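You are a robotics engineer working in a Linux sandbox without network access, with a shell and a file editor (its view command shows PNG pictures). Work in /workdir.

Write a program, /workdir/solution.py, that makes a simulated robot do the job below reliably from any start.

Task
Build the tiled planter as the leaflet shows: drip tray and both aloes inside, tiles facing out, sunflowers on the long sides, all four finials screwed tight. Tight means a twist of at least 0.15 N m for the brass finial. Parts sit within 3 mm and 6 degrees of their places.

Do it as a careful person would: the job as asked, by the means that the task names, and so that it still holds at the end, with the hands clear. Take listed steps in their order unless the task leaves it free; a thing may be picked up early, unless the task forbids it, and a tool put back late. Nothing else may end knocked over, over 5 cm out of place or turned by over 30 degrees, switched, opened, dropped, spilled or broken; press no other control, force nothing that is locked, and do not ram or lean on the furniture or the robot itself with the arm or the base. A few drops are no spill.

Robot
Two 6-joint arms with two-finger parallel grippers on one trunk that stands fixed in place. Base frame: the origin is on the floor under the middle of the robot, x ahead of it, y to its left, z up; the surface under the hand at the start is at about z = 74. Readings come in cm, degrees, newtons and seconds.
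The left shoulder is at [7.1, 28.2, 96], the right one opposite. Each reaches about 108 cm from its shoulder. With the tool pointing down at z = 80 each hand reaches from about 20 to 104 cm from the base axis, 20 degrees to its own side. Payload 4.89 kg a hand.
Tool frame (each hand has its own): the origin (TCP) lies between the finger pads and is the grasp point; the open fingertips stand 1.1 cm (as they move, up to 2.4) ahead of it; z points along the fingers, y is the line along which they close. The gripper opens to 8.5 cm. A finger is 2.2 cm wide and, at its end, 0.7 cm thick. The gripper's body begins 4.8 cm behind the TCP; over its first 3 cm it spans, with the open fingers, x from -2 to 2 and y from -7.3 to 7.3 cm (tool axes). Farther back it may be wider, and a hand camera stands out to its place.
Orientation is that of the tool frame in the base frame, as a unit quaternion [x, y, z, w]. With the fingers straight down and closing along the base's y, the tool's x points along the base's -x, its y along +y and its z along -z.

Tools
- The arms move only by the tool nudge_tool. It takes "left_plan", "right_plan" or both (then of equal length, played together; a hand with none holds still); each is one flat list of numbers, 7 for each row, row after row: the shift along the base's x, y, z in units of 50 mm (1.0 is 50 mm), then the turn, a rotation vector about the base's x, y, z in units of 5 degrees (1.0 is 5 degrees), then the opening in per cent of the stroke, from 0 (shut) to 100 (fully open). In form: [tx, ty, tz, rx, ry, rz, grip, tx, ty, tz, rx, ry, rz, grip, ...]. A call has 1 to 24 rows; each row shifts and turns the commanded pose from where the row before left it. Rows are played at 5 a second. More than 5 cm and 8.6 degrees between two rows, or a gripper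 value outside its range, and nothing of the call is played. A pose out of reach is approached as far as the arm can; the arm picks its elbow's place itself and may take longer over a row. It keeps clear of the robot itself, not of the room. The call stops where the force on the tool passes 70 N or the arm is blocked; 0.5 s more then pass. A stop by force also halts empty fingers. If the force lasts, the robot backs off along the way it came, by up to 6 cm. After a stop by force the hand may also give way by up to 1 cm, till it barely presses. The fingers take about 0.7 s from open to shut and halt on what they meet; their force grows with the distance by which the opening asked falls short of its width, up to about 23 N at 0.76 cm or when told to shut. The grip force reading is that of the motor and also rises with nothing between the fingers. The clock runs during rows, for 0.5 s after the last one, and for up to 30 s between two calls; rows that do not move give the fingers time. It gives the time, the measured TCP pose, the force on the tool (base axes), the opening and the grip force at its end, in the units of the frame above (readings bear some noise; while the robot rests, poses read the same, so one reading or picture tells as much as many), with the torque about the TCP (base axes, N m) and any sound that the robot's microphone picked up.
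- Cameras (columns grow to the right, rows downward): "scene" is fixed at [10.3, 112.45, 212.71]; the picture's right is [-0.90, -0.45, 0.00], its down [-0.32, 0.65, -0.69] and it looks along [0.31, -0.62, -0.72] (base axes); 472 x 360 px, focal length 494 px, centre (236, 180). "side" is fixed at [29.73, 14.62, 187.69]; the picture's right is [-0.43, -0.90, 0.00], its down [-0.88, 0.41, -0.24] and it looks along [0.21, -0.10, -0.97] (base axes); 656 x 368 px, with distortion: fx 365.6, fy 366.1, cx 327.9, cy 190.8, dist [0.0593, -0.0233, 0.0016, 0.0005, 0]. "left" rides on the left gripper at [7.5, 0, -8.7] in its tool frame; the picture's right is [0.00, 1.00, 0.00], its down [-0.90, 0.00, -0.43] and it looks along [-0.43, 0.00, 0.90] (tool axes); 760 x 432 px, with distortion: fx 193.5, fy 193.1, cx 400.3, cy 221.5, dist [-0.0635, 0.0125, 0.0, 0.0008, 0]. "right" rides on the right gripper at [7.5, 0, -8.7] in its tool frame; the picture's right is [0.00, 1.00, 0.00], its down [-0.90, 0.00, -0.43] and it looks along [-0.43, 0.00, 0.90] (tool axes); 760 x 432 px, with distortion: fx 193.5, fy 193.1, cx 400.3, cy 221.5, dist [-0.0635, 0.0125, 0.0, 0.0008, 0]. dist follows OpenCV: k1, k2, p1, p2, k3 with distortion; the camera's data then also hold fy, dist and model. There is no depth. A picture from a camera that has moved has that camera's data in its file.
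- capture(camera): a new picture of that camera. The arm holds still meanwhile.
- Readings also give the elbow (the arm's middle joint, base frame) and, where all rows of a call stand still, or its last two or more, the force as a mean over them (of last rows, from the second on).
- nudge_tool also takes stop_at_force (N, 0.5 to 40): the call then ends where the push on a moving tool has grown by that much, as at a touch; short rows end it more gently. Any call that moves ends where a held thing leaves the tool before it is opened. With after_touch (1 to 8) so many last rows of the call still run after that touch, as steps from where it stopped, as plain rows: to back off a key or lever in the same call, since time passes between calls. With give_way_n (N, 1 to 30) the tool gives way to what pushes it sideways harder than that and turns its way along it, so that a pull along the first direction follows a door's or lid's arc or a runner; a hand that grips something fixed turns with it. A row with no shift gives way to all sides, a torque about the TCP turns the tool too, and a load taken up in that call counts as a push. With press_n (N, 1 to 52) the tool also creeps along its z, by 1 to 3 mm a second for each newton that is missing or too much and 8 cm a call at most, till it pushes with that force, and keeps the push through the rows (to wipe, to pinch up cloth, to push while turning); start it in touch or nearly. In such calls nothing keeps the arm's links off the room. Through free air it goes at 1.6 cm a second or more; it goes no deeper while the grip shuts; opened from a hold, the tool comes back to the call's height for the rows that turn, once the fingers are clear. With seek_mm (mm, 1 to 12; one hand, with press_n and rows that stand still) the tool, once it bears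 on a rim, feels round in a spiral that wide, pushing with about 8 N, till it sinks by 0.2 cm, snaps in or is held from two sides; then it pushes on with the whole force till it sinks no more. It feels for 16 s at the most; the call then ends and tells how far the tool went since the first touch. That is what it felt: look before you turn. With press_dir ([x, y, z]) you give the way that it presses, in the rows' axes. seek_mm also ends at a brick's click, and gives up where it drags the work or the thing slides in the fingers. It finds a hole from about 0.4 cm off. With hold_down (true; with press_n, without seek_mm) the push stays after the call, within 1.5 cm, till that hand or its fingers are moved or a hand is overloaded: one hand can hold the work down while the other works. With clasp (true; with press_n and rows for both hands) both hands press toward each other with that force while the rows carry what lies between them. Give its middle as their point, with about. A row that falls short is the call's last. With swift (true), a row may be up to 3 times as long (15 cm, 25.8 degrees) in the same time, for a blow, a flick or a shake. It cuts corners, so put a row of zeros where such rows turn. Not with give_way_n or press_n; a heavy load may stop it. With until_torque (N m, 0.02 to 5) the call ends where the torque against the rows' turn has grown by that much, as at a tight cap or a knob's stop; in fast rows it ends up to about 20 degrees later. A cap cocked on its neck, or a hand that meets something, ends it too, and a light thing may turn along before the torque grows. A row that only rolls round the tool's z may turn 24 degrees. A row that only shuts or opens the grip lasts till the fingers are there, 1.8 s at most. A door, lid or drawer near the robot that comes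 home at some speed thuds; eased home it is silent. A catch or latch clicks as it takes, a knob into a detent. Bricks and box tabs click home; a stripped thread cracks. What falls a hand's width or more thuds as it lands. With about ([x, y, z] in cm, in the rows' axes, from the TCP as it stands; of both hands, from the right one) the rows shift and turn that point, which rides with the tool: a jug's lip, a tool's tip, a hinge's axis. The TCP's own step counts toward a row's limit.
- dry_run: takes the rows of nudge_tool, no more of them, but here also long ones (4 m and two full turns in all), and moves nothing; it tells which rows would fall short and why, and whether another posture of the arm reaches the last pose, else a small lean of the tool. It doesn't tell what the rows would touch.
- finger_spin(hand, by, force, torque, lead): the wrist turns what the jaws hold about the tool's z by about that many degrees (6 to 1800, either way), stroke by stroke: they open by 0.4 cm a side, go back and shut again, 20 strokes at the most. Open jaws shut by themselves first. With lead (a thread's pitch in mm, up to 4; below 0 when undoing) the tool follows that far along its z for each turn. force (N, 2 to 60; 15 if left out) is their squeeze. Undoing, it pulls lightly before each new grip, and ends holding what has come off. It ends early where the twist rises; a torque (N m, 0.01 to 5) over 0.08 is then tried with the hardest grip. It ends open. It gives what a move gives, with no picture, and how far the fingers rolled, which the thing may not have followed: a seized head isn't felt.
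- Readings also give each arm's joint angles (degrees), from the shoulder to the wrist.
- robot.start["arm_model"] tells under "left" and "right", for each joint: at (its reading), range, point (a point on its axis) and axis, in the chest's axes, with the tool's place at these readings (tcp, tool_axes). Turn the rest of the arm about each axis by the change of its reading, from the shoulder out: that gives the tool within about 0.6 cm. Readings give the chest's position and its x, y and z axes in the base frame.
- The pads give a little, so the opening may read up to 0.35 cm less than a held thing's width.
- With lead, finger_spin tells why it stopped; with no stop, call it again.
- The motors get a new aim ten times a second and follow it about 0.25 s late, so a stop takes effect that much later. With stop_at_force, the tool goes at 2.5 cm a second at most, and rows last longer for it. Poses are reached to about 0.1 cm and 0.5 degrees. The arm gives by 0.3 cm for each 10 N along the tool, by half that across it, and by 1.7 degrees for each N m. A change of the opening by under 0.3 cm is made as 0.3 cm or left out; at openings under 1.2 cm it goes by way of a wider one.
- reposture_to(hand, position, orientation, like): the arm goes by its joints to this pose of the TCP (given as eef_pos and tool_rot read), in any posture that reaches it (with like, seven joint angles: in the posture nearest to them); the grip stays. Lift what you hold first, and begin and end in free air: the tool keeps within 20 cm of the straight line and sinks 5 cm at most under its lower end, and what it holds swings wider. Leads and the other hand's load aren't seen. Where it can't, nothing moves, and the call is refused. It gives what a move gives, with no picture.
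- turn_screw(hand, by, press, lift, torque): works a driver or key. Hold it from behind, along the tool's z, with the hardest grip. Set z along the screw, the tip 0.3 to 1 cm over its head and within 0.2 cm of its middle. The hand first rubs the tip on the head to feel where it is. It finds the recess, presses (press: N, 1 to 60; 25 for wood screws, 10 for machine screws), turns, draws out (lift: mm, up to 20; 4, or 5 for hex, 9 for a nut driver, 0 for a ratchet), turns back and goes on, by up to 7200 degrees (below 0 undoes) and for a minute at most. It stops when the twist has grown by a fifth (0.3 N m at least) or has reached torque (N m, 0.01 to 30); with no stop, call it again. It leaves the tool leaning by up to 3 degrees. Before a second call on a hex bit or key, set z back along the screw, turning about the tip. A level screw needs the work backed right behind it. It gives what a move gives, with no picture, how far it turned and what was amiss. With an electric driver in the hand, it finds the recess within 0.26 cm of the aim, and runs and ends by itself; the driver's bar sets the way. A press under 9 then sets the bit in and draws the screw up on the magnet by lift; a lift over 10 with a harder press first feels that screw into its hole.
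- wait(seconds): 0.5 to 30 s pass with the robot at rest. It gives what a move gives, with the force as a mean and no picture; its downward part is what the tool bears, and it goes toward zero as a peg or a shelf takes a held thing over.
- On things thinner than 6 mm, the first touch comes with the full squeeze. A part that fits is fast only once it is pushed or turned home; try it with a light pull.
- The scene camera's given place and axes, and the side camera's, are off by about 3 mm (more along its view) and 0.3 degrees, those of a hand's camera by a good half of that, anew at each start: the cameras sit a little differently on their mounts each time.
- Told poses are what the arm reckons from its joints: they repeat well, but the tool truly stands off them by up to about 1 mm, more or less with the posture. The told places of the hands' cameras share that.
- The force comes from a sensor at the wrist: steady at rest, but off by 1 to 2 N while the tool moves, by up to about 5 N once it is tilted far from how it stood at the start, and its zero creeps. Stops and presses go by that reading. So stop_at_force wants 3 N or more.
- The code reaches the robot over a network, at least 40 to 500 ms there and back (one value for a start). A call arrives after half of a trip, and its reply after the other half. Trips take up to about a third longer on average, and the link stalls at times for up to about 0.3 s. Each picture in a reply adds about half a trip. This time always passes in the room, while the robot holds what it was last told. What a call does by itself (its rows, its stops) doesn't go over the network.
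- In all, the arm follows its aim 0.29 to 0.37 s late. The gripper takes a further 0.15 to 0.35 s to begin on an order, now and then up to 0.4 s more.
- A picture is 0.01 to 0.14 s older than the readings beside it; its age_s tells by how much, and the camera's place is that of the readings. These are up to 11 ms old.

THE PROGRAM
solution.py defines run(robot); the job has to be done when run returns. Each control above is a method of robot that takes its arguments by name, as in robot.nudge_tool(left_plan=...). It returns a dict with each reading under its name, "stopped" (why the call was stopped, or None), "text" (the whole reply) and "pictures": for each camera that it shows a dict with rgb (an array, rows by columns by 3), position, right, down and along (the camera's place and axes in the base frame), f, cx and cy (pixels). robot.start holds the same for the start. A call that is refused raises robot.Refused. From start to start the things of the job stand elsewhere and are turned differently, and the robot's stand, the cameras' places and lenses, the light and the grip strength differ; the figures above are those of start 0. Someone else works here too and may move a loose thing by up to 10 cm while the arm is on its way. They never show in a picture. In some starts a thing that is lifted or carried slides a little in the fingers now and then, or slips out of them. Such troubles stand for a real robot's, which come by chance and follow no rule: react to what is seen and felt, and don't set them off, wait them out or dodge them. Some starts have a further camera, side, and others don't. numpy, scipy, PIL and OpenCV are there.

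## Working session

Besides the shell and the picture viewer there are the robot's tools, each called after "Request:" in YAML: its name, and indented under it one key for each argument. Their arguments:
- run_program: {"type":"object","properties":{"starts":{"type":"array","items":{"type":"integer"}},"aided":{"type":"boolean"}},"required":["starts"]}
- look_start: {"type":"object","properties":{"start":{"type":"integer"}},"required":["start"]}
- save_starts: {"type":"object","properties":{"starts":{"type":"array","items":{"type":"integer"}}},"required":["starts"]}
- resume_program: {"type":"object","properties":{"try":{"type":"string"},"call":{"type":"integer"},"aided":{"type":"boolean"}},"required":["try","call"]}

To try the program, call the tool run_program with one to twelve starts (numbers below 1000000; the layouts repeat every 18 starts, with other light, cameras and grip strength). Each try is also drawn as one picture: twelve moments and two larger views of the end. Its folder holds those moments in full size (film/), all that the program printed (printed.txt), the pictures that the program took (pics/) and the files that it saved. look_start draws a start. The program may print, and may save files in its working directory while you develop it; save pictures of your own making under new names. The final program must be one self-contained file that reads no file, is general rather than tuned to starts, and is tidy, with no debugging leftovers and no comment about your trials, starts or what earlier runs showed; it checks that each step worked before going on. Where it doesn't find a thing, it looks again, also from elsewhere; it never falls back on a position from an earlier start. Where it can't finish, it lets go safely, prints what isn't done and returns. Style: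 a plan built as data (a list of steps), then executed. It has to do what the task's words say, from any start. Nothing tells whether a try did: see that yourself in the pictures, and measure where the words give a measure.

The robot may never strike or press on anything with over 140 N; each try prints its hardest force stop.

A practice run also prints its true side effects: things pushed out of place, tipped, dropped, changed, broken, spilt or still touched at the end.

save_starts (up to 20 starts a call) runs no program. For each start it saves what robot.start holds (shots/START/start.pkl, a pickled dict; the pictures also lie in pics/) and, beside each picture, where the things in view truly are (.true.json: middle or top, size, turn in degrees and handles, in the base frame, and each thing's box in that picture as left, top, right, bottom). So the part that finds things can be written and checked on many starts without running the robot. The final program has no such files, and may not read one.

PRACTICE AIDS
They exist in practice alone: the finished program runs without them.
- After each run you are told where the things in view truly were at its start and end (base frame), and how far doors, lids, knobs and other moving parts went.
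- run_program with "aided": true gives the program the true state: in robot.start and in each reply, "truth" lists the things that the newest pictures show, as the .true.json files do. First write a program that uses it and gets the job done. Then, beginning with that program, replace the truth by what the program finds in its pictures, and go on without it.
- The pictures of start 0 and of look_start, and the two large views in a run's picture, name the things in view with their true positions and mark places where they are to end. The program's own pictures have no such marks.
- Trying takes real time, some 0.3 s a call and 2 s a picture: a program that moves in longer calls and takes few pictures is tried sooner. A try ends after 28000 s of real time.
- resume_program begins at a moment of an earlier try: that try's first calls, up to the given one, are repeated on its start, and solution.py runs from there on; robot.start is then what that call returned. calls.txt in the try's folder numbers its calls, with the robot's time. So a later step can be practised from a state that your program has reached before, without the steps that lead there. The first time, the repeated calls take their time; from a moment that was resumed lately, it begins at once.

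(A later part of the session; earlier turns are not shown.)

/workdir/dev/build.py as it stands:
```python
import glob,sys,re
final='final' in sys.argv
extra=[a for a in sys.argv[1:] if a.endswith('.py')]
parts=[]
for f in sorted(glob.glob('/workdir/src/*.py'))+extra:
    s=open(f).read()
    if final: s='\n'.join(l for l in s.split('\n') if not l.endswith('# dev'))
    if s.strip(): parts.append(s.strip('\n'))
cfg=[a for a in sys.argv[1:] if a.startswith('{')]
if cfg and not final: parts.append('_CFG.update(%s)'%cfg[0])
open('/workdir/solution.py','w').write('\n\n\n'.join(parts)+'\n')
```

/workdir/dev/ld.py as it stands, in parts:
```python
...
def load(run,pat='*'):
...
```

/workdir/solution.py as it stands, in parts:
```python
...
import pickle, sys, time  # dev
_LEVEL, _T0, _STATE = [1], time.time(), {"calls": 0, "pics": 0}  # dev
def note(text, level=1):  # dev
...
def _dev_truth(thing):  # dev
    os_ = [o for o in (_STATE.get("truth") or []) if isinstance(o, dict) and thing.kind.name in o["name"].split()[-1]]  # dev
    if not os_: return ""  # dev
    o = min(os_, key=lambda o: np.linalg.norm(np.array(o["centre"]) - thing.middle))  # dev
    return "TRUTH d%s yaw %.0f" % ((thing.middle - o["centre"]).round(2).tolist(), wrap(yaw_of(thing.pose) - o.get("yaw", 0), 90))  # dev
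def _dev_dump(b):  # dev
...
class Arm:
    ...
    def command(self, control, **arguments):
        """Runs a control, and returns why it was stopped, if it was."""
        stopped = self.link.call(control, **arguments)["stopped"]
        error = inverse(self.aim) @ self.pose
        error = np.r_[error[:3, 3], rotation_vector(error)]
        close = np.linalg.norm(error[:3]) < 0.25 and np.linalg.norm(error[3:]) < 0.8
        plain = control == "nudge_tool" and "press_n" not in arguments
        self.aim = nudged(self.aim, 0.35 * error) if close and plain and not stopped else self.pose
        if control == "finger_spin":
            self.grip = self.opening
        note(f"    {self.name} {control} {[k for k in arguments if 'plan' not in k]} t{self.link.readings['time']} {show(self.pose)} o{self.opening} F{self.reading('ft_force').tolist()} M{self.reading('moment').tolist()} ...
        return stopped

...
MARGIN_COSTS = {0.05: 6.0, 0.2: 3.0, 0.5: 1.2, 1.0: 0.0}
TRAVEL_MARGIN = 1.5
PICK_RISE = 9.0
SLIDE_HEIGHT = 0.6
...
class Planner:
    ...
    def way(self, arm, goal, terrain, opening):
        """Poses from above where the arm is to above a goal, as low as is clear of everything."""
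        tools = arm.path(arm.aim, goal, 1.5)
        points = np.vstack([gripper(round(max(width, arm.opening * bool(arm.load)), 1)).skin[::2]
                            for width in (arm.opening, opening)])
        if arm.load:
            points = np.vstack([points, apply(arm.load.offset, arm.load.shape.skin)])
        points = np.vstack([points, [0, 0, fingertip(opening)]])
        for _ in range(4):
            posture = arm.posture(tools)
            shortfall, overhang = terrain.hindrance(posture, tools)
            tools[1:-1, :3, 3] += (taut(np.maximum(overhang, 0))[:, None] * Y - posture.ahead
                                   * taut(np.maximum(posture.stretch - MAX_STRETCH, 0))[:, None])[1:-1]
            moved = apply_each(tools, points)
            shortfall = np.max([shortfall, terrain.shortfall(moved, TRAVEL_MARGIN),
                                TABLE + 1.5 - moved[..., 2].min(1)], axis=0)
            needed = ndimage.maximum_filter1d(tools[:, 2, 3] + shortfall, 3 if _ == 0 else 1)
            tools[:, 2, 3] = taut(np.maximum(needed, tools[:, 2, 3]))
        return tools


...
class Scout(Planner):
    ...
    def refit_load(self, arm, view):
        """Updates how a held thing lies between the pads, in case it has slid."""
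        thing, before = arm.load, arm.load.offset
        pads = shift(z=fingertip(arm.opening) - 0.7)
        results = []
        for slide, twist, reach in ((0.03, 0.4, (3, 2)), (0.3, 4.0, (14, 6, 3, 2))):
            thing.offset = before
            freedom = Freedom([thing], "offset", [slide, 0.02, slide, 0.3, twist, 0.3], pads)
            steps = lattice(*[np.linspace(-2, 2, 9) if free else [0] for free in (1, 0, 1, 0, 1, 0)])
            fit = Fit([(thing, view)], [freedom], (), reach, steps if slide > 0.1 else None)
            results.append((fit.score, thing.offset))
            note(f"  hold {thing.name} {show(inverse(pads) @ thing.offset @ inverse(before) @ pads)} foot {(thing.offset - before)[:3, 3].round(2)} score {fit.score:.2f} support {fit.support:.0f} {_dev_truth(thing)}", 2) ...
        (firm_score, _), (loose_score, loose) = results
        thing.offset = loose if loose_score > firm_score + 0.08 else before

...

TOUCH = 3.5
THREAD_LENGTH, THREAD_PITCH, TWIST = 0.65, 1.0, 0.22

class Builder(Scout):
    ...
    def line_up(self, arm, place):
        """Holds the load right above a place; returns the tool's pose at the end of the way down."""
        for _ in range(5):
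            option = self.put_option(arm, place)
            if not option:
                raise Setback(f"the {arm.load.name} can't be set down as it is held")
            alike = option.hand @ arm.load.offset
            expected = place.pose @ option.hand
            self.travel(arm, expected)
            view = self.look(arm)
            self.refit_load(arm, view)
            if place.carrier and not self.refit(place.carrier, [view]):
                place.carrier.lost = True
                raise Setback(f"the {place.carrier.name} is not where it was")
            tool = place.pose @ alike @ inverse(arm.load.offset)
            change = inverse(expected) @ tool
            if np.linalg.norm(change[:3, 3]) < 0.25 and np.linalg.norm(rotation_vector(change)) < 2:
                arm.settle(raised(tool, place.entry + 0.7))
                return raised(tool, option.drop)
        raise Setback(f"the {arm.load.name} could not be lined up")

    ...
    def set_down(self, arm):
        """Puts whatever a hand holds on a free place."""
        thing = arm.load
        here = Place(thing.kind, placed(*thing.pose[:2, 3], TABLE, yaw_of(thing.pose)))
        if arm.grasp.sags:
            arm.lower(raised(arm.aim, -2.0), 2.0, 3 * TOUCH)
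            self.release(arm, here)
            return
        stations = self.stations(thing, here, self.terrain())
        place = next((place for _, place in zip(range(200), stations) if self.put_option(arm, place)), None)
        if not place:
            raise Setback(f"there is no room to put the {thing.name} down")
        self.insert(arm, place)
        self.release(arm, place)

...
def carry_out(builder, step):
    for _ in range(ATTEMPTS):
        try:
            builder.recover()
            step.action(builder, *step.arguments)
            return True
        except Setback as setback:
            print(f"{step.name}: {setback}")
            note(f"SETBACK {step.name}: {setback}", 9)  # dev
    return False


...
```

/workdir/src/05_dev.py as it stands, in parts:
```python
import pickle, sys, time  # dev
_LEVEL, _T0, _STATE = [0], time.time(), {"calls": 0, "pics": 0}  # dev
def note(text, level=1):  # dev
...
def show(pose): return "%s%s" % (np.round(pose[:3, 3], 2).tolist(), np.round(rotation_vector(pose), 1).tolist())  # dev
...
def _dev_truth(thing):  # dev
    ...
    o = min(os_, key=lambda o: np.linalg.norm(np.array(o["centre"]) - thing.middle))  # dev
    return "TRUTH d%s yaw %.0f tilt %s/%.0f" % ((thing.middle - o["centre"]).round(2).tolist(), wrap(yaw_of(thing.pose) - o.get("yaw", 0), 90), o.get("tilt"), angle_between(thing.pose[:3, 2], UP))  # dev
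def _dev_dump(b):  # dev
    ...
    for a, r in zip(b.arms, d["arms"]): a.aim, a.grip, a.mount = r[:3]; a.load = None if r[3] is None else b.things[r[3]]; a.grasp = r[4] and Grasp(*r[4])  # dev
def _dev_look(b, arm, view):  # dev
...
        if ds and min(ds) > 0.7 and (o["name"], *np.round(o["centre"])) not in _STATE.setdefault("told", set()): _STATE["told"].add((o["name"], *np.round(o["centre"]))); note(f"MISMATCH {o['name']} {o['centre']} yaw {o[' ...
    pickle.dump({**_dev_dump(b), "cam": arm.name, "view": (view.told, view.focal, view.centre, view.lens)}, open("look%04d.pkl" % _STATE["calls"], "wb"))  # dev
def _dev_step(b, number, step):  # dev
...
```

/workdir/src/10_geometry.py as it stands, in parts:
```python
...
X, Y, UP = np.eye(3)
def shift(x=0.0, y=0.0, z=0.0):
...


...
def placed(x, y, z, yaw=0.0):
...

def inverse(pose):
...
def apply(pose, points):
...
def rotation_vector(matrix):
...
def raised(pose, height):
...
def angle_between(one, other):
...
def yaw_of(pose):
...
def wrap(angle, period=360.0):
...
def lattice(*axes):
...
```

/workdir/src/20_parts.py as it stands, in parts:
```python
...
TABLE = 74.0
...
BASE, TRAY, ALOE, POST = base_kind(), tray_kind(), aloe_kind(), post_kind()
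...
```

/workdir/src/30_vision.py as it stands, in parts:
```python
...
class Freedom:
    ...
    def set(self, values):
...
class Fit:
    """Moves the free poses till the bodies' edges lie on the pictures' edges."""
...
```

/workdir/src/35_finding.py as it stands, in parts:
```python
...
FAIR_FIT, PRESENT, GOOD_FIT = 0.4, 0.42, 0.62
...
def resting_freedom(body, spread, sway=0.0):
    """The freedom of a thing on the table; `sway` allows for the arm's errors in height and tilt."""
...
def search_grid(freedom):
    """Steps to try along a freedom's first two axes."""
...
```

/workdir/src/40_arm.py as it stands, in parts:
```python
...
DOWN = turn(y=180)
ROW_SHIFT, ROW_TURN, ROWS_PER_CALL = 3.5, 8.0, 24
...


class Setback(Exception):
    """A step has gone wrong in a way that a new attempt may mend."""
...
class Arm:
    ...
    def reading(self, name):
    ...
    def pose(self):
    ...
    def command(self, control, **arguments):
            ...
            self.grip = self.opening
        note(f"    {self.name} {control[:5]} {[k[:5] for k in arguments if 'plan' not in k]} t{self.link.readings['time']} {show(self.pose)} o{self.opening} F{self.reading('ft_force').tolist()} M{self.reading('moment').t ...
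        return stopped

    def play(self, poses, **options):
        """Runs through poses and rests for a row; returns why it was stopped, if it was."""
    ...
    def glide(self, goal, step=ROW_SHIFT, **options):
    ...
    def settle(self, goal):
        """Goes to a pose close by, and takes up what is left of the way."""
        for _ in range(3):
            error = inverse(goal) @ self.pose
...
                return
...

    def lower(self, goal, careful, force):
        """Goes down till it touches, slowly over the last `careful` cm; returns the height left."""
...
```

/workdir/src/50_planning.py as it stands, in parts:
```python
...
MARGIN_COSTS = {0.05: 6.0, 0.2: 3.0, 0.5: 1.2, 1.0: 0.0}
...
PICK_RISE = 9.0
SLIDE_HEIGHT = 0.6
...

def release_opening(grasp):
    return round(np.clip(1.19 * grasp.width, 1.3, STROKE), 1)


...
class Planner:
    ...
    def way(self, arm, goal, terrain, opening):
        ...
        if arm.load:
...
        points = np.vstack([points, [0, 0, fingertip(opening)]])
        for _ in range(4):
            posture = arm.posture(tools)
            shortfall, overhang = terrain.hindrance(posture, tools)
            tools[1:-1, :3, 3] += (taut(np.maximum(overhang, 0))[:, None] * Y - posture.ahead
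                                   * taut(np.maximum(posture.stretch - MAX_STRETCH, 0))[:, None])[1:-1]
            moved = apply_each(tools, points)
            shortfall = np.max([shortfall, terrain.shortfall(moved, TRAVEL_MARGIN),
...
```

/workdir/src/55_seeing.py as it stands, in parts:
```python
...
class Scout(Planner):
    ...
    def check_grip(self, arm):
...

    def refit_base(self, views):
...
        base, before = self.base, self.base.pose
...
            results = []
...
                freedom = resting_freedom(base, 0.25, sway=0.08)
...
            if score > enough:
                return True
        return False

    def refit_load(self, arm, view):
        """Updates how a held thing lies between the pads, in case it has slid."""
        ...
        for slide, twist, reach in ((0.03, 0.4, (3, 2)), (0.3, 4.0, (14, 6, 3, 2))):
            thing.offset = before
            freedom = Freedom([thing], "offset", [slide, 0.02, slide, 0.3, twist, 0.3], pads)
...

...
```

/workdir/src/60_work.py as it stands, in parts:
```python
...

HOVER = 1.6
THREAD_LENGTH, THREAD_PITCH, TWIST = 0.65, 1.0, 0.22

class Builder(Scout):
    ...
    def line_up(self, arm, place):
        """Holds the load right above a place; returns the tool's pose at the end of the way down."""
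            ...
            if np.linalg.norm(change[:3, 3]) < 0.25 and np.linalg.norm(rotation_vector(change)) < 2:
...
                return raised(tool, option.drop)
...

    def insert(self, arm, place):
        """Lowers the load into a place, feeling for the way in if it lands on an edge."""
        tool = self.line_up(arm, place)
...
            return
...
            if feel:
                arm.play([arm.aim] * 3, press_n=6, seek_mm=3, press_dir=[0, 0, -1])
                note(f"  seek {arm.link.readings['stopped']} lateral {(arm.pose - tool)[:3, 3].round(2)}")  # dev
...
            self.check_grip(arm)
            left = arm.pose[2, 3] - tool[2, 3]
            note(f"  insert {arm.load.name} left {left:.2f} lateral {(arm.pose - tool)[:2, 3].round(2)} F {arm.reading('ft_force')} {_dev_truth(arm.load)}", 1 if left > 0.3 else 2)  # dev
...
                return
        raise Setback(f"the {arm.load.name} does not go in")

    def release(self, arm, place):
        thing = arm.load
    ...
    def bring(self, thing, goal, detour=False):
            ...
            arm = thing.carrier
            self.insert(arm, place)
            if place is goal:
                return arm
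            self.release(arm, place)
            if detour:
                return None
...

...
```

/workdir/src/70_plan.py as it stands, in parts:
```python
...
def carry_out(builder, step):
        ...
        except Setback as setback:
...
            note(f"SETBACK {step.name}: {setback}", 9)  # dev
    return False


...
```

```bash
cd /workdir && python3 - <<'EOF'
def sub(f,a,b,cnt=1):
    s=open(f).read(); assert s.count(a)>=1,(f,a); open(f,'w').write(s.replace(a,b,cnt))
def between(f,a,b,new):
    s=open(f).read(); i=s.index(a); j=s.index(b,i); open(f,'w').write(s[:i]+new+s[j:])
# dev logging
sub('src/05_dev.py','''return "TRUTH d%s yaw %.0f" % ((thing.middle - o["centre"]).round(2).tolist(), wrap(yaw_of(thing.pose) - o.get("yaw", 0), 90))''',
 '''return "TRUTH d%s yaw %.0f tilt %s/%.0f" % ((thing.middle - o["centre"]).round(2).tolist(), wrap(yaw_of(thing.pose) - o.get("yaw", 0), 90), o.get("tilt"), angle_between(thing.pose[:3, 2], UP))''')
sub('src/05_dev.py','''def _dev_look(b, arm, view):  # dev
''','''def _dev_look(b, arm, view):  # dev
    for o in (_STATE.get("truth") or []) if b.tabletop and b.things else []:  # dev
        ds = [np.linalg.norm(t.middle - o["centre"]) for t in b.things if t.kind.name in o["name"].split()[-1]]  # dev
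        if ds and min(ds) > 0.7 and (o["name"], *np.round(o["centre"])) not in _STATE.setdefault("told", set()): _STATE["told"].add((o["name"], *np.round(o["centre"]))); note(f"MISMATCH {o['name']} {o['centre']} yaw {o['yaw']} tilt {o['tilt']} by {min(ds):.1f}", 2)  # dev
''')
sub('src/05_dev.py','_LEVEL, _T0, _STATE = [1]','_LEVEL, _T0, _STATE = [0]')
between('src/40_arm.py','        note(f"    {self.name} {control}','        return stopped','''        note(f"    {self.name} {control[:5]} {[k[:5] for k in arguments if 'plan' not in k]} t{self.link.readings['time']} {show(self.pose)} o{self.opening} F{self.reading('ft_force').tolist()} M{self.reading('moment').tolist()} {(stopped or '').split(';')[0][:110]} {[x for x in self.link.readings['text'].split(chr(10)) if not x.startswith(('left_', 'right_', 'chest', 'time', 'stop', 'left j', 'right j'))] or ''} {_dev_truth(self.load) if self.load else ''}", 3)  # dev
''')
sub('src/40_arm.py','''        for _ in range(4):
            error = inverse(goal) @ self.pose
            if np.linalg.norm(error[:3, 3]) < 0.045 and np.linalg.norm(rotation_vector(error)) < 0.25:
                return
            self.glide(goal, 1.0)
''','''        for _ in range(3):
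            error = inverse(goal) @ self.pose
            if np.linalg.norm(error[:2, 3]) < 0.045 and np.linalg.norm(rotation_vector(error)) < 0.25:
                return
            if self.glide(goal, 0.5, stop_at_force=TOUCH):
                raise Setback(f"the {self.name} hand met something")
''')
sub('src/40_arm.py','ROW_SHIFT, ROW_TURN, ROWS_PER_CALL = 3.5, 8.0, 24\n','ROW_SHIFT, ROW_TURN, ROWS_PER_CALL = 3.5, 8.0, 24\nTOUCH, PUSH = 3.5, 8.0\n')
sub('src/60_work.py','TOUCH = 3.5\n','')
sub('src/50_planning.py','''            points = np.vstack([points, apply(arm.load.offset, arm.load.shape.skin)])
''','''            load = apply(arm.load.offset, arm.load.shape.skin)
            points = np.vstack([points, load, load - SLIP_ROOM * goal[2, :3]])
''')
sub('src/50_planning.py','TRAVEL_MARGIN = 1.5\n','TRAVEL_MARGIN, SLIP_ROOM = 1.5, 1.0\n')
# refit
between('src/55_seeing.py','    def refit_base(self, views):','    def refit_load','''    def refit_base(self, views):
        """Updates the base's pose from its own edges and those of the parts that it carries."""
        base, before = self.base, self.base.pose
        pairs = [(thing, view) for view in views for thing in self.things
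                 if thing is base or thing.carrier is base and thing.kind not in (ALOE, TRAY)]
        for offsets, enough in (([0], GOOD_FIT - 0.1), ([-0.6, 0, 0.6], PRESENT)):
            results = []
            for x, y in lattice(offsets, offsets):
                base.pose = shift(x, y) @ before
                freedom = resting_freedom(base, 0.25, sway=0.08)
                fit = Fit(pairs, [freedom], self.things, (9, 4, 2), search_grid(freedom))
                results.append((fit.score, *base.middle, yaw_of(base.pose)))
            score, x, y, z, yaw = max(results)
            base.pose = placed(x, y, TABLE, yaw) if score > enough else before
            note(f"  base {show(base.pose)} moved {show(inverse(before) @ base.pose)} z {z - TABLE - 6.15:.2f} score {score:.2f} support {fit.support:.0f} {_dev_truth(base)}", 2)  # dev
            if score > enough:
                return True
        return False

''')
sub('src/55_seeing.py','thing.offset = loose if loose_score > firm_score + 0.08 else before','thing.offset = before')
between('src/60_work.py','    def insert(self, arm, place):','    def release','''    def insert(self, arm, place):
        """Lowers the load into a place, feeling for the way in if it lands on an edge."""
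        tool = self.line_up(arm, place)
        if not place.entry:
            arm.load.lost = arm.lower(raised(tool, -0.15), 1.5, TOUCH) > 0.8
            return
        inside = max(tool[2, 3], arm.aim[2, 3] - HOVER - 0.45)
        for feel in (False, True):
            if feel:
                arm.play([arm.aim] * 3, press_n=6, seek_mm=3, press_dir=[0, 0, -1])
                note(f"  seek {arm.link.readings['stopped']} lateral {(arm.pose - tool)[:3, 3].round(2)}")  # dev
            if arm.aim[2, 3] > inside + 0.3:
                arm.lower(raised(arm.aim, inside - arm.aim[2, 3]), 1.2, TOUCH)
            if arm.aim[2, 3] < inside + 0.2:
                arm.lower(raised(arm.aim, tool[2, 3] - arm.aim[2, 3] - 0.15), 0.6, PUSH)
            self.check_grip(arm)
            left = arm.pose[2, 3] - tool[2, 3]
            note(f"  insert {arm.load.name} left {left:.2f} lateral {(arm.pose - tool)[:2, 3].round(2)} F {arm.reading('ft_force')} {_dev_truth(arm.load)}", 1 if left > 0.3 else 2)  # dev
            if left < min(0.55 * place.entry, 0.45 + 0.2 * place.entry):
                return
        raise Setback(f"the {arm.load.name} does not go in")

''')
sub('src/60_work.py','arm.settle(raised(tool, place.entry + 0.7))','arm.settle(raised(tool, place.entry + HOVER))')
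sub('src/60_work.py','THREAD_LENGTH, THREAD_PITCH','HOVER = 1.6\nTHREAD_LENGTH, THREAD_PITCH')
sub('src/60_work.py','''        self.insert(arm, place)
        self.release(arm, place)

    def recover''','''        self.insert(arm, place)
        self.release(arm, place)
        thing.lost = True

    def recover''')
sub('src/60_work.py','3 * TOUCH','PUSH',5)
sub('src/70_plan.py','''            print(f"{step.name}: {setback}")
''','''            print(f"{step.name}: {setback}"[:110])
''')
EOF
cat dev/p1.py | head -50
```

```text
from lib import *
from lib import _LEVEL
KIND={k.name:k for k in(BASE,TRAY,ALOE,POST,TILE,FRAME,FINIAL,RACK,LEAFLET)}
class R: Refused=Exception
def world(i):
    r=R(); r.start=pickle.load(open(f'/workdir/shots/{i}/start.pkl','rb')); link=Link(r)
    P=Planner([Arm(link,n) for n in('left','right')])
    th,top=pickle.load(open(f'/workdir/dev/world{i}.pkl','rb'))
    P.tabletop=Tabletop.__new__(Tabletop); P.tabletop.__dict__=top
    for n,p,m in th:
        t=Thing(KIND[n],p); t.motif=m; P.things.append(t)
    ts=sorted(P.of_kind(TILE),key=lambda t:t.middle[0])
    for t,m in zip(ts,'SDSSDS'): t.motif={'S':'sunflower','D':'daisy'}[m]
    return P
def bring(P,t,goal,out,once=False):
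    for k in range(4):
        t0=time.time(); leg=P.route(t,goal,detour=once)
        if not leg.pick: out.append('NONE:%s@%s'%(t.name,t.middle[:2].round())); t.pose=goal.pose; return
        arm=leg.pick.arm; tool=t.pose@leg.pick.hand
        put=P.options(leg.place,P.terrain([t]),release_opening,leg.place.entry+2,[leg.pick.grasp],[arm])[arm,0]
        if VERB or leg.place is not goal or leg.cost>7.5 and t.kind not in(TILE,ALOE,FINIAL) or leg.cost>12: out.append('%s:%s%d>%d%s c%.0f%s%s'%(t.kind.name[:3],arm.name[0].upper(),lean_of(tool),lean_of(leg.place.pose@put.hand),'' if leg.place is goal else '@%d,%d'%tuple(leg.place.middle[:2]),leg.cost,' d%.1f'%put.drop if put.drop else '',' %.0fs'%(time.time()-t0) if time.time()-t0>4 else ''))
        t.pose=leg.place.pose
        if leg.place is goal or once: return
VERB='-v' in sys.argv
if __name__=='__main__':
  for i in [int(a) for a in sys.argv[1:] if a.isdigit()]:
    t0=time.time(); P=world(i); out=[]; _LEVEL[0]=0
    base=P.of_kind(BASE)[0]; P.reserved=P.site(); site=P.reserved[-1]
    out.append('site %s/%d (%.0fs)'%((site-base.pose)[:2,3].round(1),wrap(yaw_of(site)-yaw_of(base.pose)),time.time()-t0))
    for t in P.standing([base]):
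        if P.intrudes(t,P.reserved):
            seat=next((s for s in SEATS if s.kind is t.kind),None)
            if seat is None: out.append('FIXED '+t.name); continue
            goal=Place(seat.kind,site@seat.pose,None,*seat[2:]); out.append('|clear'); 
            bp=base.pose; bring(P,t,goal,out,True)
    if not np.allclose(site,base.pose): out.append('|'); bring(P,base,Place(BASE,site),out)
    P.reserved=[base.pose]
    for s in SEATS:
        goal=Place(s.kind,s.pose,base,*s[2:])
        t=min((t for t in P.of_kind(s.kind) if t.seat is None and t.motif==s.motif),key=lambda t:min(P.direct(t,goal).cost,50)+np.linalg.norm(t.middle-goal.middle)/20)
        bring(P,t,goal,out); t.seat=s
    print(i,'%.0fs'%(time.time()-t0),'; '.join(out),flush=True)
```

```bash
cd /workdir/dev && sed -i 's/\*seat\[2:\]/*seat[2:5]/; s/\*s\[2:\]/*s[2:5]/; s/if not np.allclose(site,base.pose)/if np.abs(site-base.pose).max()>.1/' p1.py && export OMP_NUM_THREADS=1 OPENBLAS_NUM_THREADS=1 && (timeout 550 python3 p1.py 0 1 2 3 4 5 6 7 8 > o1.txt 2>&1 & timeout 550 python3 p1.py 9 10 11 12 13 14 15 16 17 > o2.txt 2>&1; wait; cat o1.txt o2.txt | cut -c1-520)
```

```text
0 25s site [0. 0.]/0 (2s); |clear; fin:L20>19@78,40 c13 7s; fin:R44>45@50,-10 c10; fin:L44>45@50,-4 c10; fin:L54>34@50,4 c9; fin:L54>34@76,36 c9
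1 37s site [-4.5  1.5]/60 (2s); |clear; fin:R44>45@58,-12 c8; |; fra:R0>0 c9 d0.3; fin:R0>0@58,-16 c11 7s; fin:R54>34@58,-16 c9; fin:R0>0@85,-20 c16 7s; fin:R44>45@60,-18 c14 7s; fin:R54>34@68,-30 c10
2 27s site [-10.5   6. ]/70 (1s); |clear; pos:L0>0@62,-8 c2; |clear; fin:L44>45@68,44 c9; |; fra:R12>12 c13 d1.3; fin:R0>0@85,-14 c13 7s; fin:R44>45@86,-14 c10; fin:L45>45@72,38 c9; fin:R54>35@66,-20 c9
3 27s site [-12.   3.]/-90 (2s); |clear; alo:R31>31@74,-14 c9; |clear; pos:R0>0@84,-16 c0; |; pos:L12>12 c10 d1.0; fra:R12>12 c10; fin:L0>0@65,-11 c11 7s; fin:R45>45@66,-12 c9; fin:R44>45@64,-12 c9; fin:L45>45@76,36 c13; fin:L54>35@64,34 c9
4 36s site [-3.   4.5]/-60 (2s); |; fra:R0>0 c9 d0.3; fin:R45>45@70,-16 c9; fin:L54>34@58,0 c10; fin:R0>0@81,-19 c11 7s; fin:R44>45@70,-16 c10 4s; fin:R0>0@57,-41 c11 8s; fin:R44>45@64,-18 c10
5 20s site [-9.  6.]/-10 (2s); |clear; fin:R44>45@50,-20 c9; |clear; fin:L44>45@48,-2 c8; |; fra:R21>21 c10; fin:L45>45@50,22 c9; fin:R54>34@48,-10 c9
6 41s site [0. 0.]/0 (2s); |clear; fin:L0>0@66,-16 c10 7s; |clear; fin:R44>45@82,6 c8; fra:R0>0 c11 d1.4; fin:R44>45@62,-18 c9; fin:L0>0@49,7 c11 8s; fin:L45>45@50,8 c9; fin:R0>0@50,-3 c11 8s; fin:R54>34@50,-2 c9
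7 26s site [-1.5  1.5]/0 (2s); |clear; fin:L0>0@54,26 c13 7s; |; fra:R0>0 c12 d1.3; fin:R45>45@80,-26 c11; fin:L45>45@60,10 c9; fin:R44>45@54,-28 c9; fin:L54>35@54,22 c9
8 35s site [1.5 1.5]/20 (2s); |; tra:R23>23 c10; fra:R0>0 c10 d0.9; fin:R45>45@60,-36 c12; fin:R44>45@50,-2 c9; fin:L0>0@54,2 c11 8s; fin:L44>45@54,2 c9; fin:R0>0@50,-28 c11 8s; fin:R54>34@50,-28 c9
9 32s site [0. 0.]/0 (2s); |clear; fin:R0>0@53,-19 c10 7s; fra:R0>0 c12 d1.3; fin:R44>45@60,-26 c9; fin:R0>0@49,-13 c11 7s; fin:R54>34@50,-14 c9; fin:R54>34@48,28 c9; fin:R45>45@48,-24 c9
10 38s site [-1.5  3. ]/0 (2s); |; fra:R0>0 c12 d1.3; fin:R0>0@62,-11 c11 7s; fin:R44>45@62,-12 c9; fin:R45>45@78,-12 c11; fin:R45>45@72,-12 c12; fin:R0>0@87,-16 c11 7s; fin:R45>45@72,-12 c11 4s
11 20s site [-6.  3.]/-30 (2s); |clear; fin:R45>45@54,-14 c9; |; fra:R0>0 c9 d0.3; fin:R54>34@54,-12 c9; fin:R44>45@56,2 c9; fin:R54>34@60,-26 c9
12 27s site [1.5 3. ]/-10 (2s); |; fra:R0>0 c8 d0.2; fin:R0>0@58,0 c11 7s; fin:R44>45@58,0 c9; fin:L44>45@58,2 c12; fin:L44>45@60,12 c9; fin:L54>34@62,38 c9
13 42s site [-4.5  1.5]/-50 (2s); |clear; alo:R30>31@64,-24 c8; |clear; fin:R0>0@50,-7 c11 7s; |clear; fin:R0>0@54,0 c10 7s; |; fra:R0>0 c9 d0.2; fin:R44>45@50,-14 c9; fin:R0>0@50,-1 c11 8s; fin:R44>45@50,-2 c9; fin:L44>45@54,0 c15; fin:R44>45@54,-32 c9
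14 27s site [-10.5   0. ]/-30 (2s); |clear; alo:R30>31@76,-32 c8; |clear; fin:L0>0@76,20 c10 7s; |; fra:R0>0 c9 d0.3; fin:R54>34@54,-38 c9; fin:R44>45@54,-2 c9; fin:L44>45@76,20 c10; fin:L45>45@58,22 c9
15 33s site [0. 0.]/0 (2s); |clear; fin:R0>0@49,-25 c11 7s; fra:R21>22 c11 d1.0; fin:L44>45@68,8 c9; fin:R44>45@52,-24 c9; fin:R0>0@45,3 c11 8s; fin:L44>45@46,4 c9; fin:L54>34@68,34 c10
16 35s site [0. 0.]/0 (2s); fra:R0>0 c8 d0.3; fin:R0>0@44,0 c11 8s; fin:R44>45@44,0 c9; fin:R0>0@46,8 c11 8s; fin:L54>34@46,8 c9; fin:L45>45@50,12 c9; fin:R54>34@48,-18 c9
17 27s site [-7.5 -1.5]/10 (2s); |clear; fin:L44>44@56,10 c8; |; fra:R0>0 c9 d0.2; fin:L44>44@58,10 c9; fin:L0>0@60,10 c11 7s; fin:L54>34@60,10 c9; fin:L44>44@54,14 c15
```

```bash
cd /workdir && python3 dev/build.py && (nohup sh -c 'for i in $(seq 1 60); do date; free -m | sed -n 2p; ps aux --sort=-%cpu | head -4 | cut -c1-150; sleep 120; done' > /tmp/mon.txt 2>&1 &)
```

```text
(no output)
```

Request:
run_program:
  starts: [19,20,21,22,23,24,25,26,27,28,29,30]
  aided: true

```text
start 19: the program ran to its end; ended at 925 s after 391 calls; force stops 0; side effects: none; picture: runs/015_start19/film.png
truly, at the start (base frame, cm): planter base middle [80.1, -2.9, 80.1], turned 2.0 degrees; grooved post middle [86.8, 33.9, 78.1], turned -10.0 degrees; grooved post middle [77.8, 39.4, 78.1], turned 77.0 degrees; grooved post middle [73.9, 46.5, 78.1], turned 167.0 degrees; grooved post middle [86.6, 12.0, 78.1], turned 31.0 degrees; grooved post middle [70.6, 28.9, 78.1], turned -72.0 degrees; grooved post middle [89.7, 23.3, 78.1], turned -130.0 degrees; sunflower tile middle [59.7, 13.5, 78.6], turned -70.0 degrees; sunflower tile middle [67.2, 16.3, 78.6], turned -70.0 degrees; sunflower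 tile middle [71.0, 17.7, 78.6], turned -70.0 degrees; sunflower tile middle [78.5, 20.4, 78.6], turned -70.0 degrees; daisy tile middle [63.5, 14.9, 78.6], turned -70.0 degrees; daisy tile middle [74.7, 19.1, 78.6], turned -70.0 degrees; zinc drip tray middle [80.2, -20.6, 75.7], turned -117.0 degrees; potted aloe middle [60.8, -20.6, 80.4], turned 157.0 degrees; potted aloe middle [58.4, -32.0, 80.4], turned -101.0 degrees
truly, at the end (base frame, cm): planter base middle [80.1, -2.9, 80.1], turned 2.0 degrees; grooved post middle [86.8, 33.9, 78.1], turned -10.0 degrees; grooved post middle [77.8, 39.4, 78.1], turned 77.0 degrees; grooved post middle [73.9, 46.5, 78.1], turned 167.0 degrees; grooved post middle [86.6, 12.0, 78.1], turned 31.0 degrees; grooved post middle [70.6, 28.9, 78.1], turned -72.0 degrees; grooved post middle [89.7, 23.3, 78.1], turned -130.0 degrees; sunflower tile middle [59.7, 13.5, 78.6], turned -70.0 degrees; sunflower tile middle [67.2, 16.3, 78.6], turned -70.0 degrees; sunflower tile middle [71.0, 17.7, 78.6], turned -70.0 degrees; sunflower tile middle [78.5, 20.4, 78.6], turned -70.0 degrees; daisy tile middle [63.5, 14.9, 78.6], turned -70.0 degrees; daisy tile middle [74.7, 19.1, 78.6], turned -70.0 degrees; zinc drip tray middle [80.2, -20.6, 75.7], turned -117.0 degrees; potted aloe middle [60.8, -20.6, 80.4], turned 157.0 degrees; potted aloe middle [58.4, -32.0, 80.4], turned -101.0 degrees
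stand the base within reach: the finial was not found again
stand the base within reach: the finial was not found again
stand the base within reach: the finial was not found again
stand the base within reach: the finial was not found again
Not done: stand the base within reach; fit the tray; fit the aloe; fit the aloe; fit the post; fit the post; fit the post; fit the post; fit the post; fit the post; fit the sunflower tile; fit the sunflower tile; fit the sunflower tile; fit the sunflower tile; fit the daisy tile; fit the daisy tile; fit the frame; screw on a finial; screw on a finial; screw on a finial; screw on a finial; stand clear

start 20: the program ran to its end; ended at 636 s after 251 calls; force stops 0; side effects: none; picture: runs/015_start20/film.png
truly, at the start (base frame, cm): planter base middle [85.9, 1.0, 80.1], turned -93.0 degrees; grooved post middle [62.4, 32.8, 78.1], turned -27.0 degrees; grooved post middle [82.0, 32.7, 78.1], turned -88.0 degrees; grooved post middle [84.9, 48.6, 78.1], turned 109.0 degrees; grooved post middle [79.1, 39.2, 78.1], turned 110.0 degrees; grooved post middle [73.4, 8.6, 78.1], turned 97.0 degrees; grooved post middle [90.6, 40.2, 78.1], turned -167.0 degrees; sunflower tile middle [69.9, 23.5, 78.6], turned -90.0 degrees; sunflower tile middle [77.9, 23.6, 78.6], turned -90.0 degrees; sunflower tile middle [81.9, 23.6, 78.6], turned -90.0 degrees; sunflower tile middle [89.9, 23.7, 78.6], turned -90.0 degrees; daisy tile middle [73.9, 23.5, 78.6], turned -90.0 degrees; daisy tile middle [85.9, 23.6, 78.6], turned -90.0 degrees; zinc drip tray middle [77.5, -23.8, 75.7], turned -90.0 degrees; potted aloe middle [70.9, -4.1, 80.4], turned 177.0 degrees; potted aloe middle [73.4, -43.0, 80.4], turned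 47.0 degrees
truly, at the end (base frame, cm): planter base middle [85.9, 1.0, 80.1], turned -93.0 degrees; grooved post middle [62.4, 32.8, 78.1], turned -27.0 degrees; grooved post middle [82.0, 32.7, 78.1], turned -88.0 degrees; grooved post middle [84.9, 48.6, 78.1], turned 109.0 degrees; grooved post middle [79.1, 39.2, 78.1], turned 110.0 degrees; grooved post middle [73.4, 8.6, 78.1], turned 97.0 degrees; grooved post middle [90.6, 40.2, 78.1], turned -167.0 degrees; sunflower tile middle [69.9, 23.5, 78.6], turned -90.0 degrees; sunflower tile middle [77.9, 23.6, 78.6], turned -90.0 degrees; sunflower tile middle [81.9, 23.6, 78.6], turned -90.0 degrees; sunflower tile middle [89.9, 23.7, 78.6], turned -90.0 degrees; daisy tile middle [73.9, 23.5, 78.6], turned -90.0 degrees; daisy tile middle [85.9, 23.6, 78.6], turned -90.0 degrees; zinc drip tray middle [77.5, -23.8, 75.7], turned -90.0 degrees; potted aloe middle [70.9, -4.1, 80.4], turned 177.0 degrees; potted aloe middle [73.4, -43.0, 80.4], turned 47.0 degrees
stand the base within reach: the post was not found again
stand the base within reach: the post was not found again
stand the base within reach: the post was not found again
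stand the base within reach: the post was not found again
Not done: stand the base within reach; fit the tray; fit the aloe; fit the aloe; fit the post; fit the post; fit the post; fit the post; fit the post; fit the post; fit the sunflower tile; fit the sunflower tile; fit the sunflower tile; fit the sunflower tile; fit the daisy tile; fit the daisy tile; fit the frame; screw on a finial; screw on a finial; screw on a finial; screw on a finial; stand clear

start 21: the program ran to its end; ended at 3180 s after 1197 calls; force stops 0; side effects: none; picture: runs/015_start21/film.png
truly, at the start (base frame, cm): planter base middle [86.4, 3.2, 80.1], turned -90.0 degrees; grooved post middle [104.5, 36.6, 78.1], turned 7.0 degrees; grooved post middle [94.3, 23.9, 78.1], turned -141.0 degrees; grooved post middle [67.8, 10.2, 78.1], turned -80.0 degrees; grooved post middle [76.8, 40.4, 78.1], turned 149.0 degrees; grooved post middle [82.7, 45.7, 78.1], turned -155.0 degrees; grooved post middle [93.8, 30.3, 78.1], turned -179.0 degrees; sunflower tile middle [68.7, 20.8, 78.6], turned -82.0 degrees; sunflower tile middle [76.6, 21.9, 78.6], turned -82.0 degrees; sunflower tile middle [80.6, 22.5, 78.6], turned -82.0 degrees; sunflower tile middle [88.5, 23.6, 78.6], turned -82.0 degrees; daisy tile middle [72.6, 21.4, 78.6], turned -82.0 degrees; daisy tile middle [84.5, 23.0, 78.6], turned -82.0 degrees; zinc drip tray middle [76.9, -32.7, 75.7], turned 139.0 degrees; potted aloe middle [64.6, -18.7, 80.4], turned -171.0 degrees; potted aloe middle [70.1, -2.2, 80.4], turned -103.0 degrees
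truly, at the end (base frame, cm): planter base middle [86.4, 3.2, 80.1], turned -90.0 degrees; grooved post middle [104.5, 36.6, 78.1], turned 7.0 degrees; grooved post middle [94.3, 23.9, 78.1], turned -141.0 degrees; grooved post middle [67.8, 10.2, 78.1], turned -80.0 degrees; grooved post middle [76.8, 40.4, 78.1], turned 149.0 degrees; grooved post middle [82.7, 45.7, 78.1], turned -155.0 degrees; grooved post middle [93.8, 30.3, 78.1], turned -179.0 degrees; sunflower tile middle [68.7, 20.8, 78.6], turned -82.0 degrees; sunflower tile middle [76.6, 21.9, 78.6], turned -82.0 degrees; sunflower tile middle [80.6, 22.5, 78.6], turned -82.0 degrees; sunflower tile middle [88.5, 23.6, 78.6], turned -82.0 degrees; daisy tile middle [72.6, 21.4, 78.6], turned -82.0 degrees; daisy tile middle [84.5, 23.0, 78.6], turned -82.0 degrees; zinc drip tray middle [76.9, -32.7, 75.7], turned 139.0 degrees; potted aloe middle [64.6, -18.7, 80.4], turned -171.0 degrees; potted aloe middle [70.1, -2.2, 80.4], turned -103.0 degrees
stand the base within reach: the aloe could not be located well enough
stand the base within reach: the aloe could not be located well enough
stand the base within reach: the aloe could not be located well enough
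stand the base within reach: the aloe could not be located well enough
Not done: stand the base within reach; fit the tray; fit the aloe; fit the aloe; fit the post; fit the post; fit the post; fit the post; fit the post; fit the post; fit the sunflower tile; fit the sunflower tile; fit the sunflower tile; fit the sunflower tile; fit the daisy tile; fit the daisy tile; fit the frame; screw on a finial; screw on a finial; screw on a finial; screw on a finial; stand clear

start 22: the program ran to its end; ended at 702 s after 308 calls; force stops 0; side effects: none; picture: runs/015_start22/film.png
truly, at the start (base frame, cm): planter base middle [79.4, 0.6, 80.1], turned -35.0 degrees; grooved post middle [80.7, 35.5, 78.1], turned -25.0 degrees; grooved post middle [89.1, 30.0, 78.1], turned -172.0 degrees; grooved post middle [91.0, 44.1, 78.1], turned -92.0 degrees; grooved post middle [57.5, 14.5, 78.1], turned -62.0 degrees; grooved post middle [71.3, 39.8, 78.1], turned 168.0 degrees; grooved post middle [91.4, 19.7, 78.1], turned -83.0 degrees; sunflower tile middle [66.1, 22.3, 78.6], turned -88.0 degrees; sunflower tile middle [74.1, 22.6, 78.6], turned -88.0 degrees; sunflower tile middle [78.1, 22.8, 78.6], turned -88.0 degrees; sunflower tile middle [86.1, 23.1, 78.6], turned -88.0 degrees; daisy tile middle [70.1, 22.5, 78.6], turned -88.0 degrees; daisy tile middle [82.1, 22.9, 78.6], turned -88.0 degrees; zinc drip tray middle [68.5, -38.7, 75.7], turned -52.0 degrees; potted aloe middle [61.7, -9.2, 80.4], turned -90.0 degrees; potted aloe middle [70.8, -18.6, 80.4], turned 158.0 degrees
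truly, at the end (base frame, cm): planter base middle [76.3, 5.0, 80.1], turned -94.0 degrees; grooved post middle [80.7, 35.5, 78.1], turned -25.0 degrees; grooved post middle [89.1, 30.0, 78.1], turned -172.0 degrees; grooved post middle [91.0, 44.1, 78.1], turned -92.0 degrees; grooved post middle [57.5, 14.5, 78.1], turned -62.0 degrees; grooved post middle [71.3, 39.8, 78.1], turned 168.0 degrees; grooved post middle [91.4, 19.7, 78.1], turned -83.0 degrees; sunflower tile middle [66.1, 22.3, 78.6], turned -88.0 degrees; sunflower tile middle [74.1, 22.6, 78.6], turned -88.0 degrees; sunflower tile middle [78.1, 22.8, 78.6], turned -88.0 degrees; sunflower tile middle [86.1, 23.1, 78.6], turned -88.0 degrees; daisy tile middle [70.1, 22.5, 78.6], turned -88.0 degrees; daisy tile middle [82.1, 22.9, 78.6], turned -88.0 degrees; zinc drip tray middle [68.5, -38.7, 75.7], turned -52.0 degrees; potted aloe middle [61.7, -9.2, 80.4], turned -90.0 degrees; potted aloe middle [70.8, -18.6, 80.4], turned 158.0 degrees
fit the tray: the tray was not found again
fit the tray: the tray was not found again
fit the tray: the tray was not found again
fit the tray: the tray was not found again
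Not done: fit the tray; fit the aloe; fit the aloe; fit the post; fit the post; fit the post; fit the post; fit the post; fit the post; fit the sunflower tile; fit the sunflower tile; fit the sunflower tile; fit the sunflower tile; fit the daisy tile; fit the daisy tile; fit the frame; screw on a finial; screw on a finial; screw on a finial; screw on a finial; stand clear

start 23: the simulator could not run this start; take another

start 24: the program ran to its end; ended at 319 s after 128 calls; force stops 0; side effects: none; picture: runs/015_start24/film.png
truly, at the start (base frame, cm): planter base middle [67.4, 3.4, 80.1], turned -94.0 degrees; grooved post middle [50.0, 46.7, 78.1], turned -46.0 degrees; grooved post middle [50.5, 40.6, 78.1], turned 174.0 degrees; grooved post middle [54.8, 12.0, 78.1], turned -171.0 degrees; grooved post middle [54.1, 17.2, 78.1], turned 41.0 degrees; grooved post middle [69.3, 43.1, 78.1], turned 27.0 degrees; grooved post middle [60.3, 37.4, 78.1], turned -40.0 degrees; sunflower tile middle [53.4, 24.7, 78.6], turned -89.0 degrees; sunflower tile middle [61.4, 24.8, 78.6], turned -89.0 degrees; sunflower tile middle [65.4, 24.8, 78.6], turned -89.0 degrees; sunflower tile middle [73.4, 24.9, 78.6], turned -89.0 degrees; daisy tile middle [57.4, 24.7, 78.6], turned -89.0 degrees; daisy tile middle [69.4, 24.9, 78.6], turned -89.0 degrees; zinc drip tray middle [58.9, -29.9, 75.7], turned 7.0 degrees; potted aloe middle [47.6, -14.6, 80.4], turned 110.0 degrees; potted aloe middle [64.5, -41.0, 80.4], turned 177.0 degrees
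truly, at the end (base frame, cm): planter base middle [67.4, 3.4, 80.1], turned -94.0 degrees; grooved post middle [50.0, 46.7, 78.1], turned -46.0 degrees; grooved post middle [50.5, 40.6, 78.1], turned 174.0 degrees; grooved post middle [54.8, 12.0, 78.1], turned -171.0 degrees; grooved post middle [54.1, 17.2, 78.1], turned 41.0 degrees; grooved post middle [69.3, 43.1, 78.1], turned 27.0 degrees; grooved post middle [60.3, 37.4, 78.1], turned -40.0 degrees; sunflower tile middle [53.4, 24.7, 78.6], turned -89.0 degrees; sunflower tile middle [61.4, 24.8, 78.6], turned -89.0 degrees; sunflower tile middle [65.4, 24.8, 78.6], turned -89.0 degrees; sunflower tile middle [73.4, 24.9, 78.6], turned -89.0 degrees; daisy tile middle [57.4, 24.7, 78.6], turned -89.0 degrees; daisy tile middle [69.4, 24.9, 78.6], turned -89.0 degrees; zinc drip tray middle [58.9, -29.9, 75.7], turned 7.0 degrees; potted aloe middle [47.6, -14.6, 80.4], turned 110.0 degrees; potted aloe middle [64.5, -41.0, 80.4], turned 177.0 degrees
tell the tiles apart: the flowers on the tiles could not be told apart
tell the tiles apart: the flowers on the tiles could not be told apart
tell the tiles apart: the flowers on the tiles could not be told apart
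tell the tiles apart: the flowers on the tiles could not be told apart
Not done: tell the tiles apart; stand the base within reach; fit the tray; fit the aloe; fit the aloe; fit the post; fit the post; fit the post; fit the post; fit the post; fit the post; fit the sunflower tile; fit the sunflower tile; fit the sunflower tile; fit the sunflower tile; fit the daisy tile; fit the daisy tile; fit the frame; screw on a finial; screw on a finial; screw on a finial; screw on a finial; stand clear

start 25: the simulator could not run this start; take another

start 26: the simulator could not run this start; take another

start 27: the program ran to its end; ended at 1689 s after 507 calls; force stops 0; side effects: none; picture: runs/015_start27/film.png
truly, at the start (base frame, cm): planter base middle [67.7, -3.5, 80.1], turned -88.0 degrees; grooved post middle [65.7, 31.9, 78.1], turned -124.0 degrees; grooved post middle [87.0, 22.3, 78.1], turned -175.0 degrees; grooved post middle [79.0, 8.2, 78.1], turned -53.0 degrees; grooved post middle [56.1, 1.3, 78.1], turned -22.0 degrees; grooved post middle [72.0, 32.1, 78.1], turned -178.0 degrees; grooved post middle [47.5, 13.7, 78.1], turned -19.0 degrees; sunflower tile middle [57.4, 16.1, 78.6], turned -68.0 degrees; sunflower tile middle [64.8, 19.2, 78.6], turned -68.0 degrees; sunflower tile middle [68.5, 20.7, 78.6], turned -68.0 degrees; sunflower tile middle [75.9, 23.7, 78.6], turned -68.0 degrees; daisy tile middle [61.1, 17.7, 78.6], turned -68.0 degrees; daisy tile middle [72.2, 22.2, 78.6], turned -68.0 degrees; zinc drip tray middle [68.1, -21.8, 75.7], turned 6.0 degrees; potted aloe middle [48.8, 5.3, 80.4], turned 150.0 degrees; potted aloe middle [55.5, -34.0, 80.4], turned -151.0 degrees
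truly, at the end (base frame, cm): planter base middle [67.7, -3.6, 80.1], turned -89.0 degrees; grooved post middle [62.9, 5.5, 79.9], turned -92.0 degrees; grooved post middle [72.2, -3.5, 79.9], turned -179.0 degrees; grooved post middle [63.2, -12.9, 79.9], turned 175.0 degrees; grooved post middle [72.4, -12.8, 79.9], turned -84.0 degrees; grooved post middle [72.2, 5.6, 79.9], turned -179.0 degrees; grooved post middle [63.1, -3.7, 79.9], turned 3.0 degrees; sunflower tile middle [63.1, -8.2, 80.1], turned -89.0 degrees; sunflower tile middle [72.3, -8.1, 80.1], turned 92.0 degrees; sunflower tile middle [72.1, 1.1, 80.1], turned 90.0 degrees; sunflower tile middle [63.0, 0.8, 80.1], turned -89.0 degrees; daisy tile middle [67.9, -12.9, 80.1], turned 1.0 degrees; daisy tile middle [67.7, 5.6, 80.1], turned -178.0 degrees; zinc drip tray middle [67.6, -3.6, 77.5], turned -89.0 degrees; potted aloe middle [67.7, -8.2, 82.6], turned 135.0 degrees; potted aloe middle [67.5, 1.0, 82.6], turned -180.0 degrees
screw on a finial: the fingers met something on their way to the finial
screw on a finial: the fingers met something on their way to the finial
screw on a finial: the fingers met something on their way to the finial
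screw on a finial: the fingers met something on their way to the finial
Not done: screw on a finial; screw on a finial; stand clear

start 28: the simulator could not run this start; take another

start 29: the simulator could not run this start; take another

start 30: the simulator could not run this start; take another
```

```bash
cd /workdir; grep -v "^Fri\|USER" /tmp/mon.txt | head -24 | cut -c1-140; ls -d runs/015*; for d in runs/015*; do echo $d $(tail -1 $d/log.txt | cut -c1-140); done; dmesg 2>/dev/null | tail -3; cat /sys/fs/cgroup/memory.events 2>/dev/null
```

```text
Mem:            3984         347        3504          13         356        3637
root         1  0.2  0.3  65400 13372 ?        S<Ll 13:54   1:01 /process_api --firecracker-init --addr 0.0.0.0:2024 --max-ws-buffer-size 32
root      4079  0.2  0.0      0     0 ?        I    18:16   0:12 [kdamond.0]
Mem:            3984        1018        2806          13         383        2966
Mem:            3984        2683        1049          13         475        1300
Mem:            3984        3478         294          13         437         506
Mem:            3984        3897          87          13          67          87
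Mem:            3984        3602         442          13         127         381
agent     4552  8.9  0.0      0     0 ?        Z    19:49   1:51 [python3.13] <defunct>
runs/015_start19
runs/015_start20
runs/015_start21
runs/015_start22
runs/015_start23
runs/015_start24
runs/015_start25
runs/015_start26
runs/015_start27
runs/015_start28
runs/015_start29
runs/015_start30
runs/015_start19 [2312 c391 p169] SETBACK stand the base within reach: the finial was not found again
runs/015_start20 [2051 c251 p113] SETBACK stand the base within reach: the post was not found again
runs/015_start21 [4342 c1197 p517] SETBACK stand the base within reach: the aloe could not be located well enough
runs/015_start22 [2126 c308 p131] SETBACK fit the tray: the tray was not found again
runs/015_start23 [474 c120 p45] left nudge [] t311.8 [74.77, 9.87, 87.96][-179.9, 1.3, -0.0] o8.51 F[-0.4, -0.1, 0.6] M[0.01, -0.05, 0.02]
runs/015_start24 [1287 c128 p58] SETBACK tell the tiles apart: the flowers on the tiles could not be told apart
runs/015_start25 [1389 c140 p56] right nudge [] t421.3 [65.97, -10.24, 98.1][-156.0, -89.6, 0.4] o8.53 F[-0.2, -0.3, 0.0] M[0.07, -0.03, -0.02]
runs/015_start26 [422 c123 p53] right nudge [] t282.8 [64.55, -13.76, 98.09][-155.7, 90.1, -0.2] o8.51 F[0.4, -0.3, -0.2] M[0.05, 0.04, -0.02]
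runs/015_start27 [3976 c507 p93] SETBACK screw on a finial: the fingers met something on their way to the finial
runs/015_start28 [1463 c181 p76] right nudge [] t467.0 [46.05, -37.01, 107.96][0.0, 179.7, -0.2] o8.53 F[0.0, 0.6, 0.4] M[-0.07, 0.01, 0.0]
runs/015_start29 [404 c101 p28] right nudge ['stop_'] t215.9 [55.94, -23.94, 89.93][0.3, -149.1, -0.0] o7.8 F[0.0, 0.4, 0.9] M[-0.05, -0.04, 0.05]
runs/015_start30 [1492 c182 p41] left nudge [] t406.7 [57.51, 31.68, 85.48][31.7, -177.2, 0.4] o4.11 F[-0.5, 0.1, -0.5] M[-0.01, -0.09, 0.0]
```

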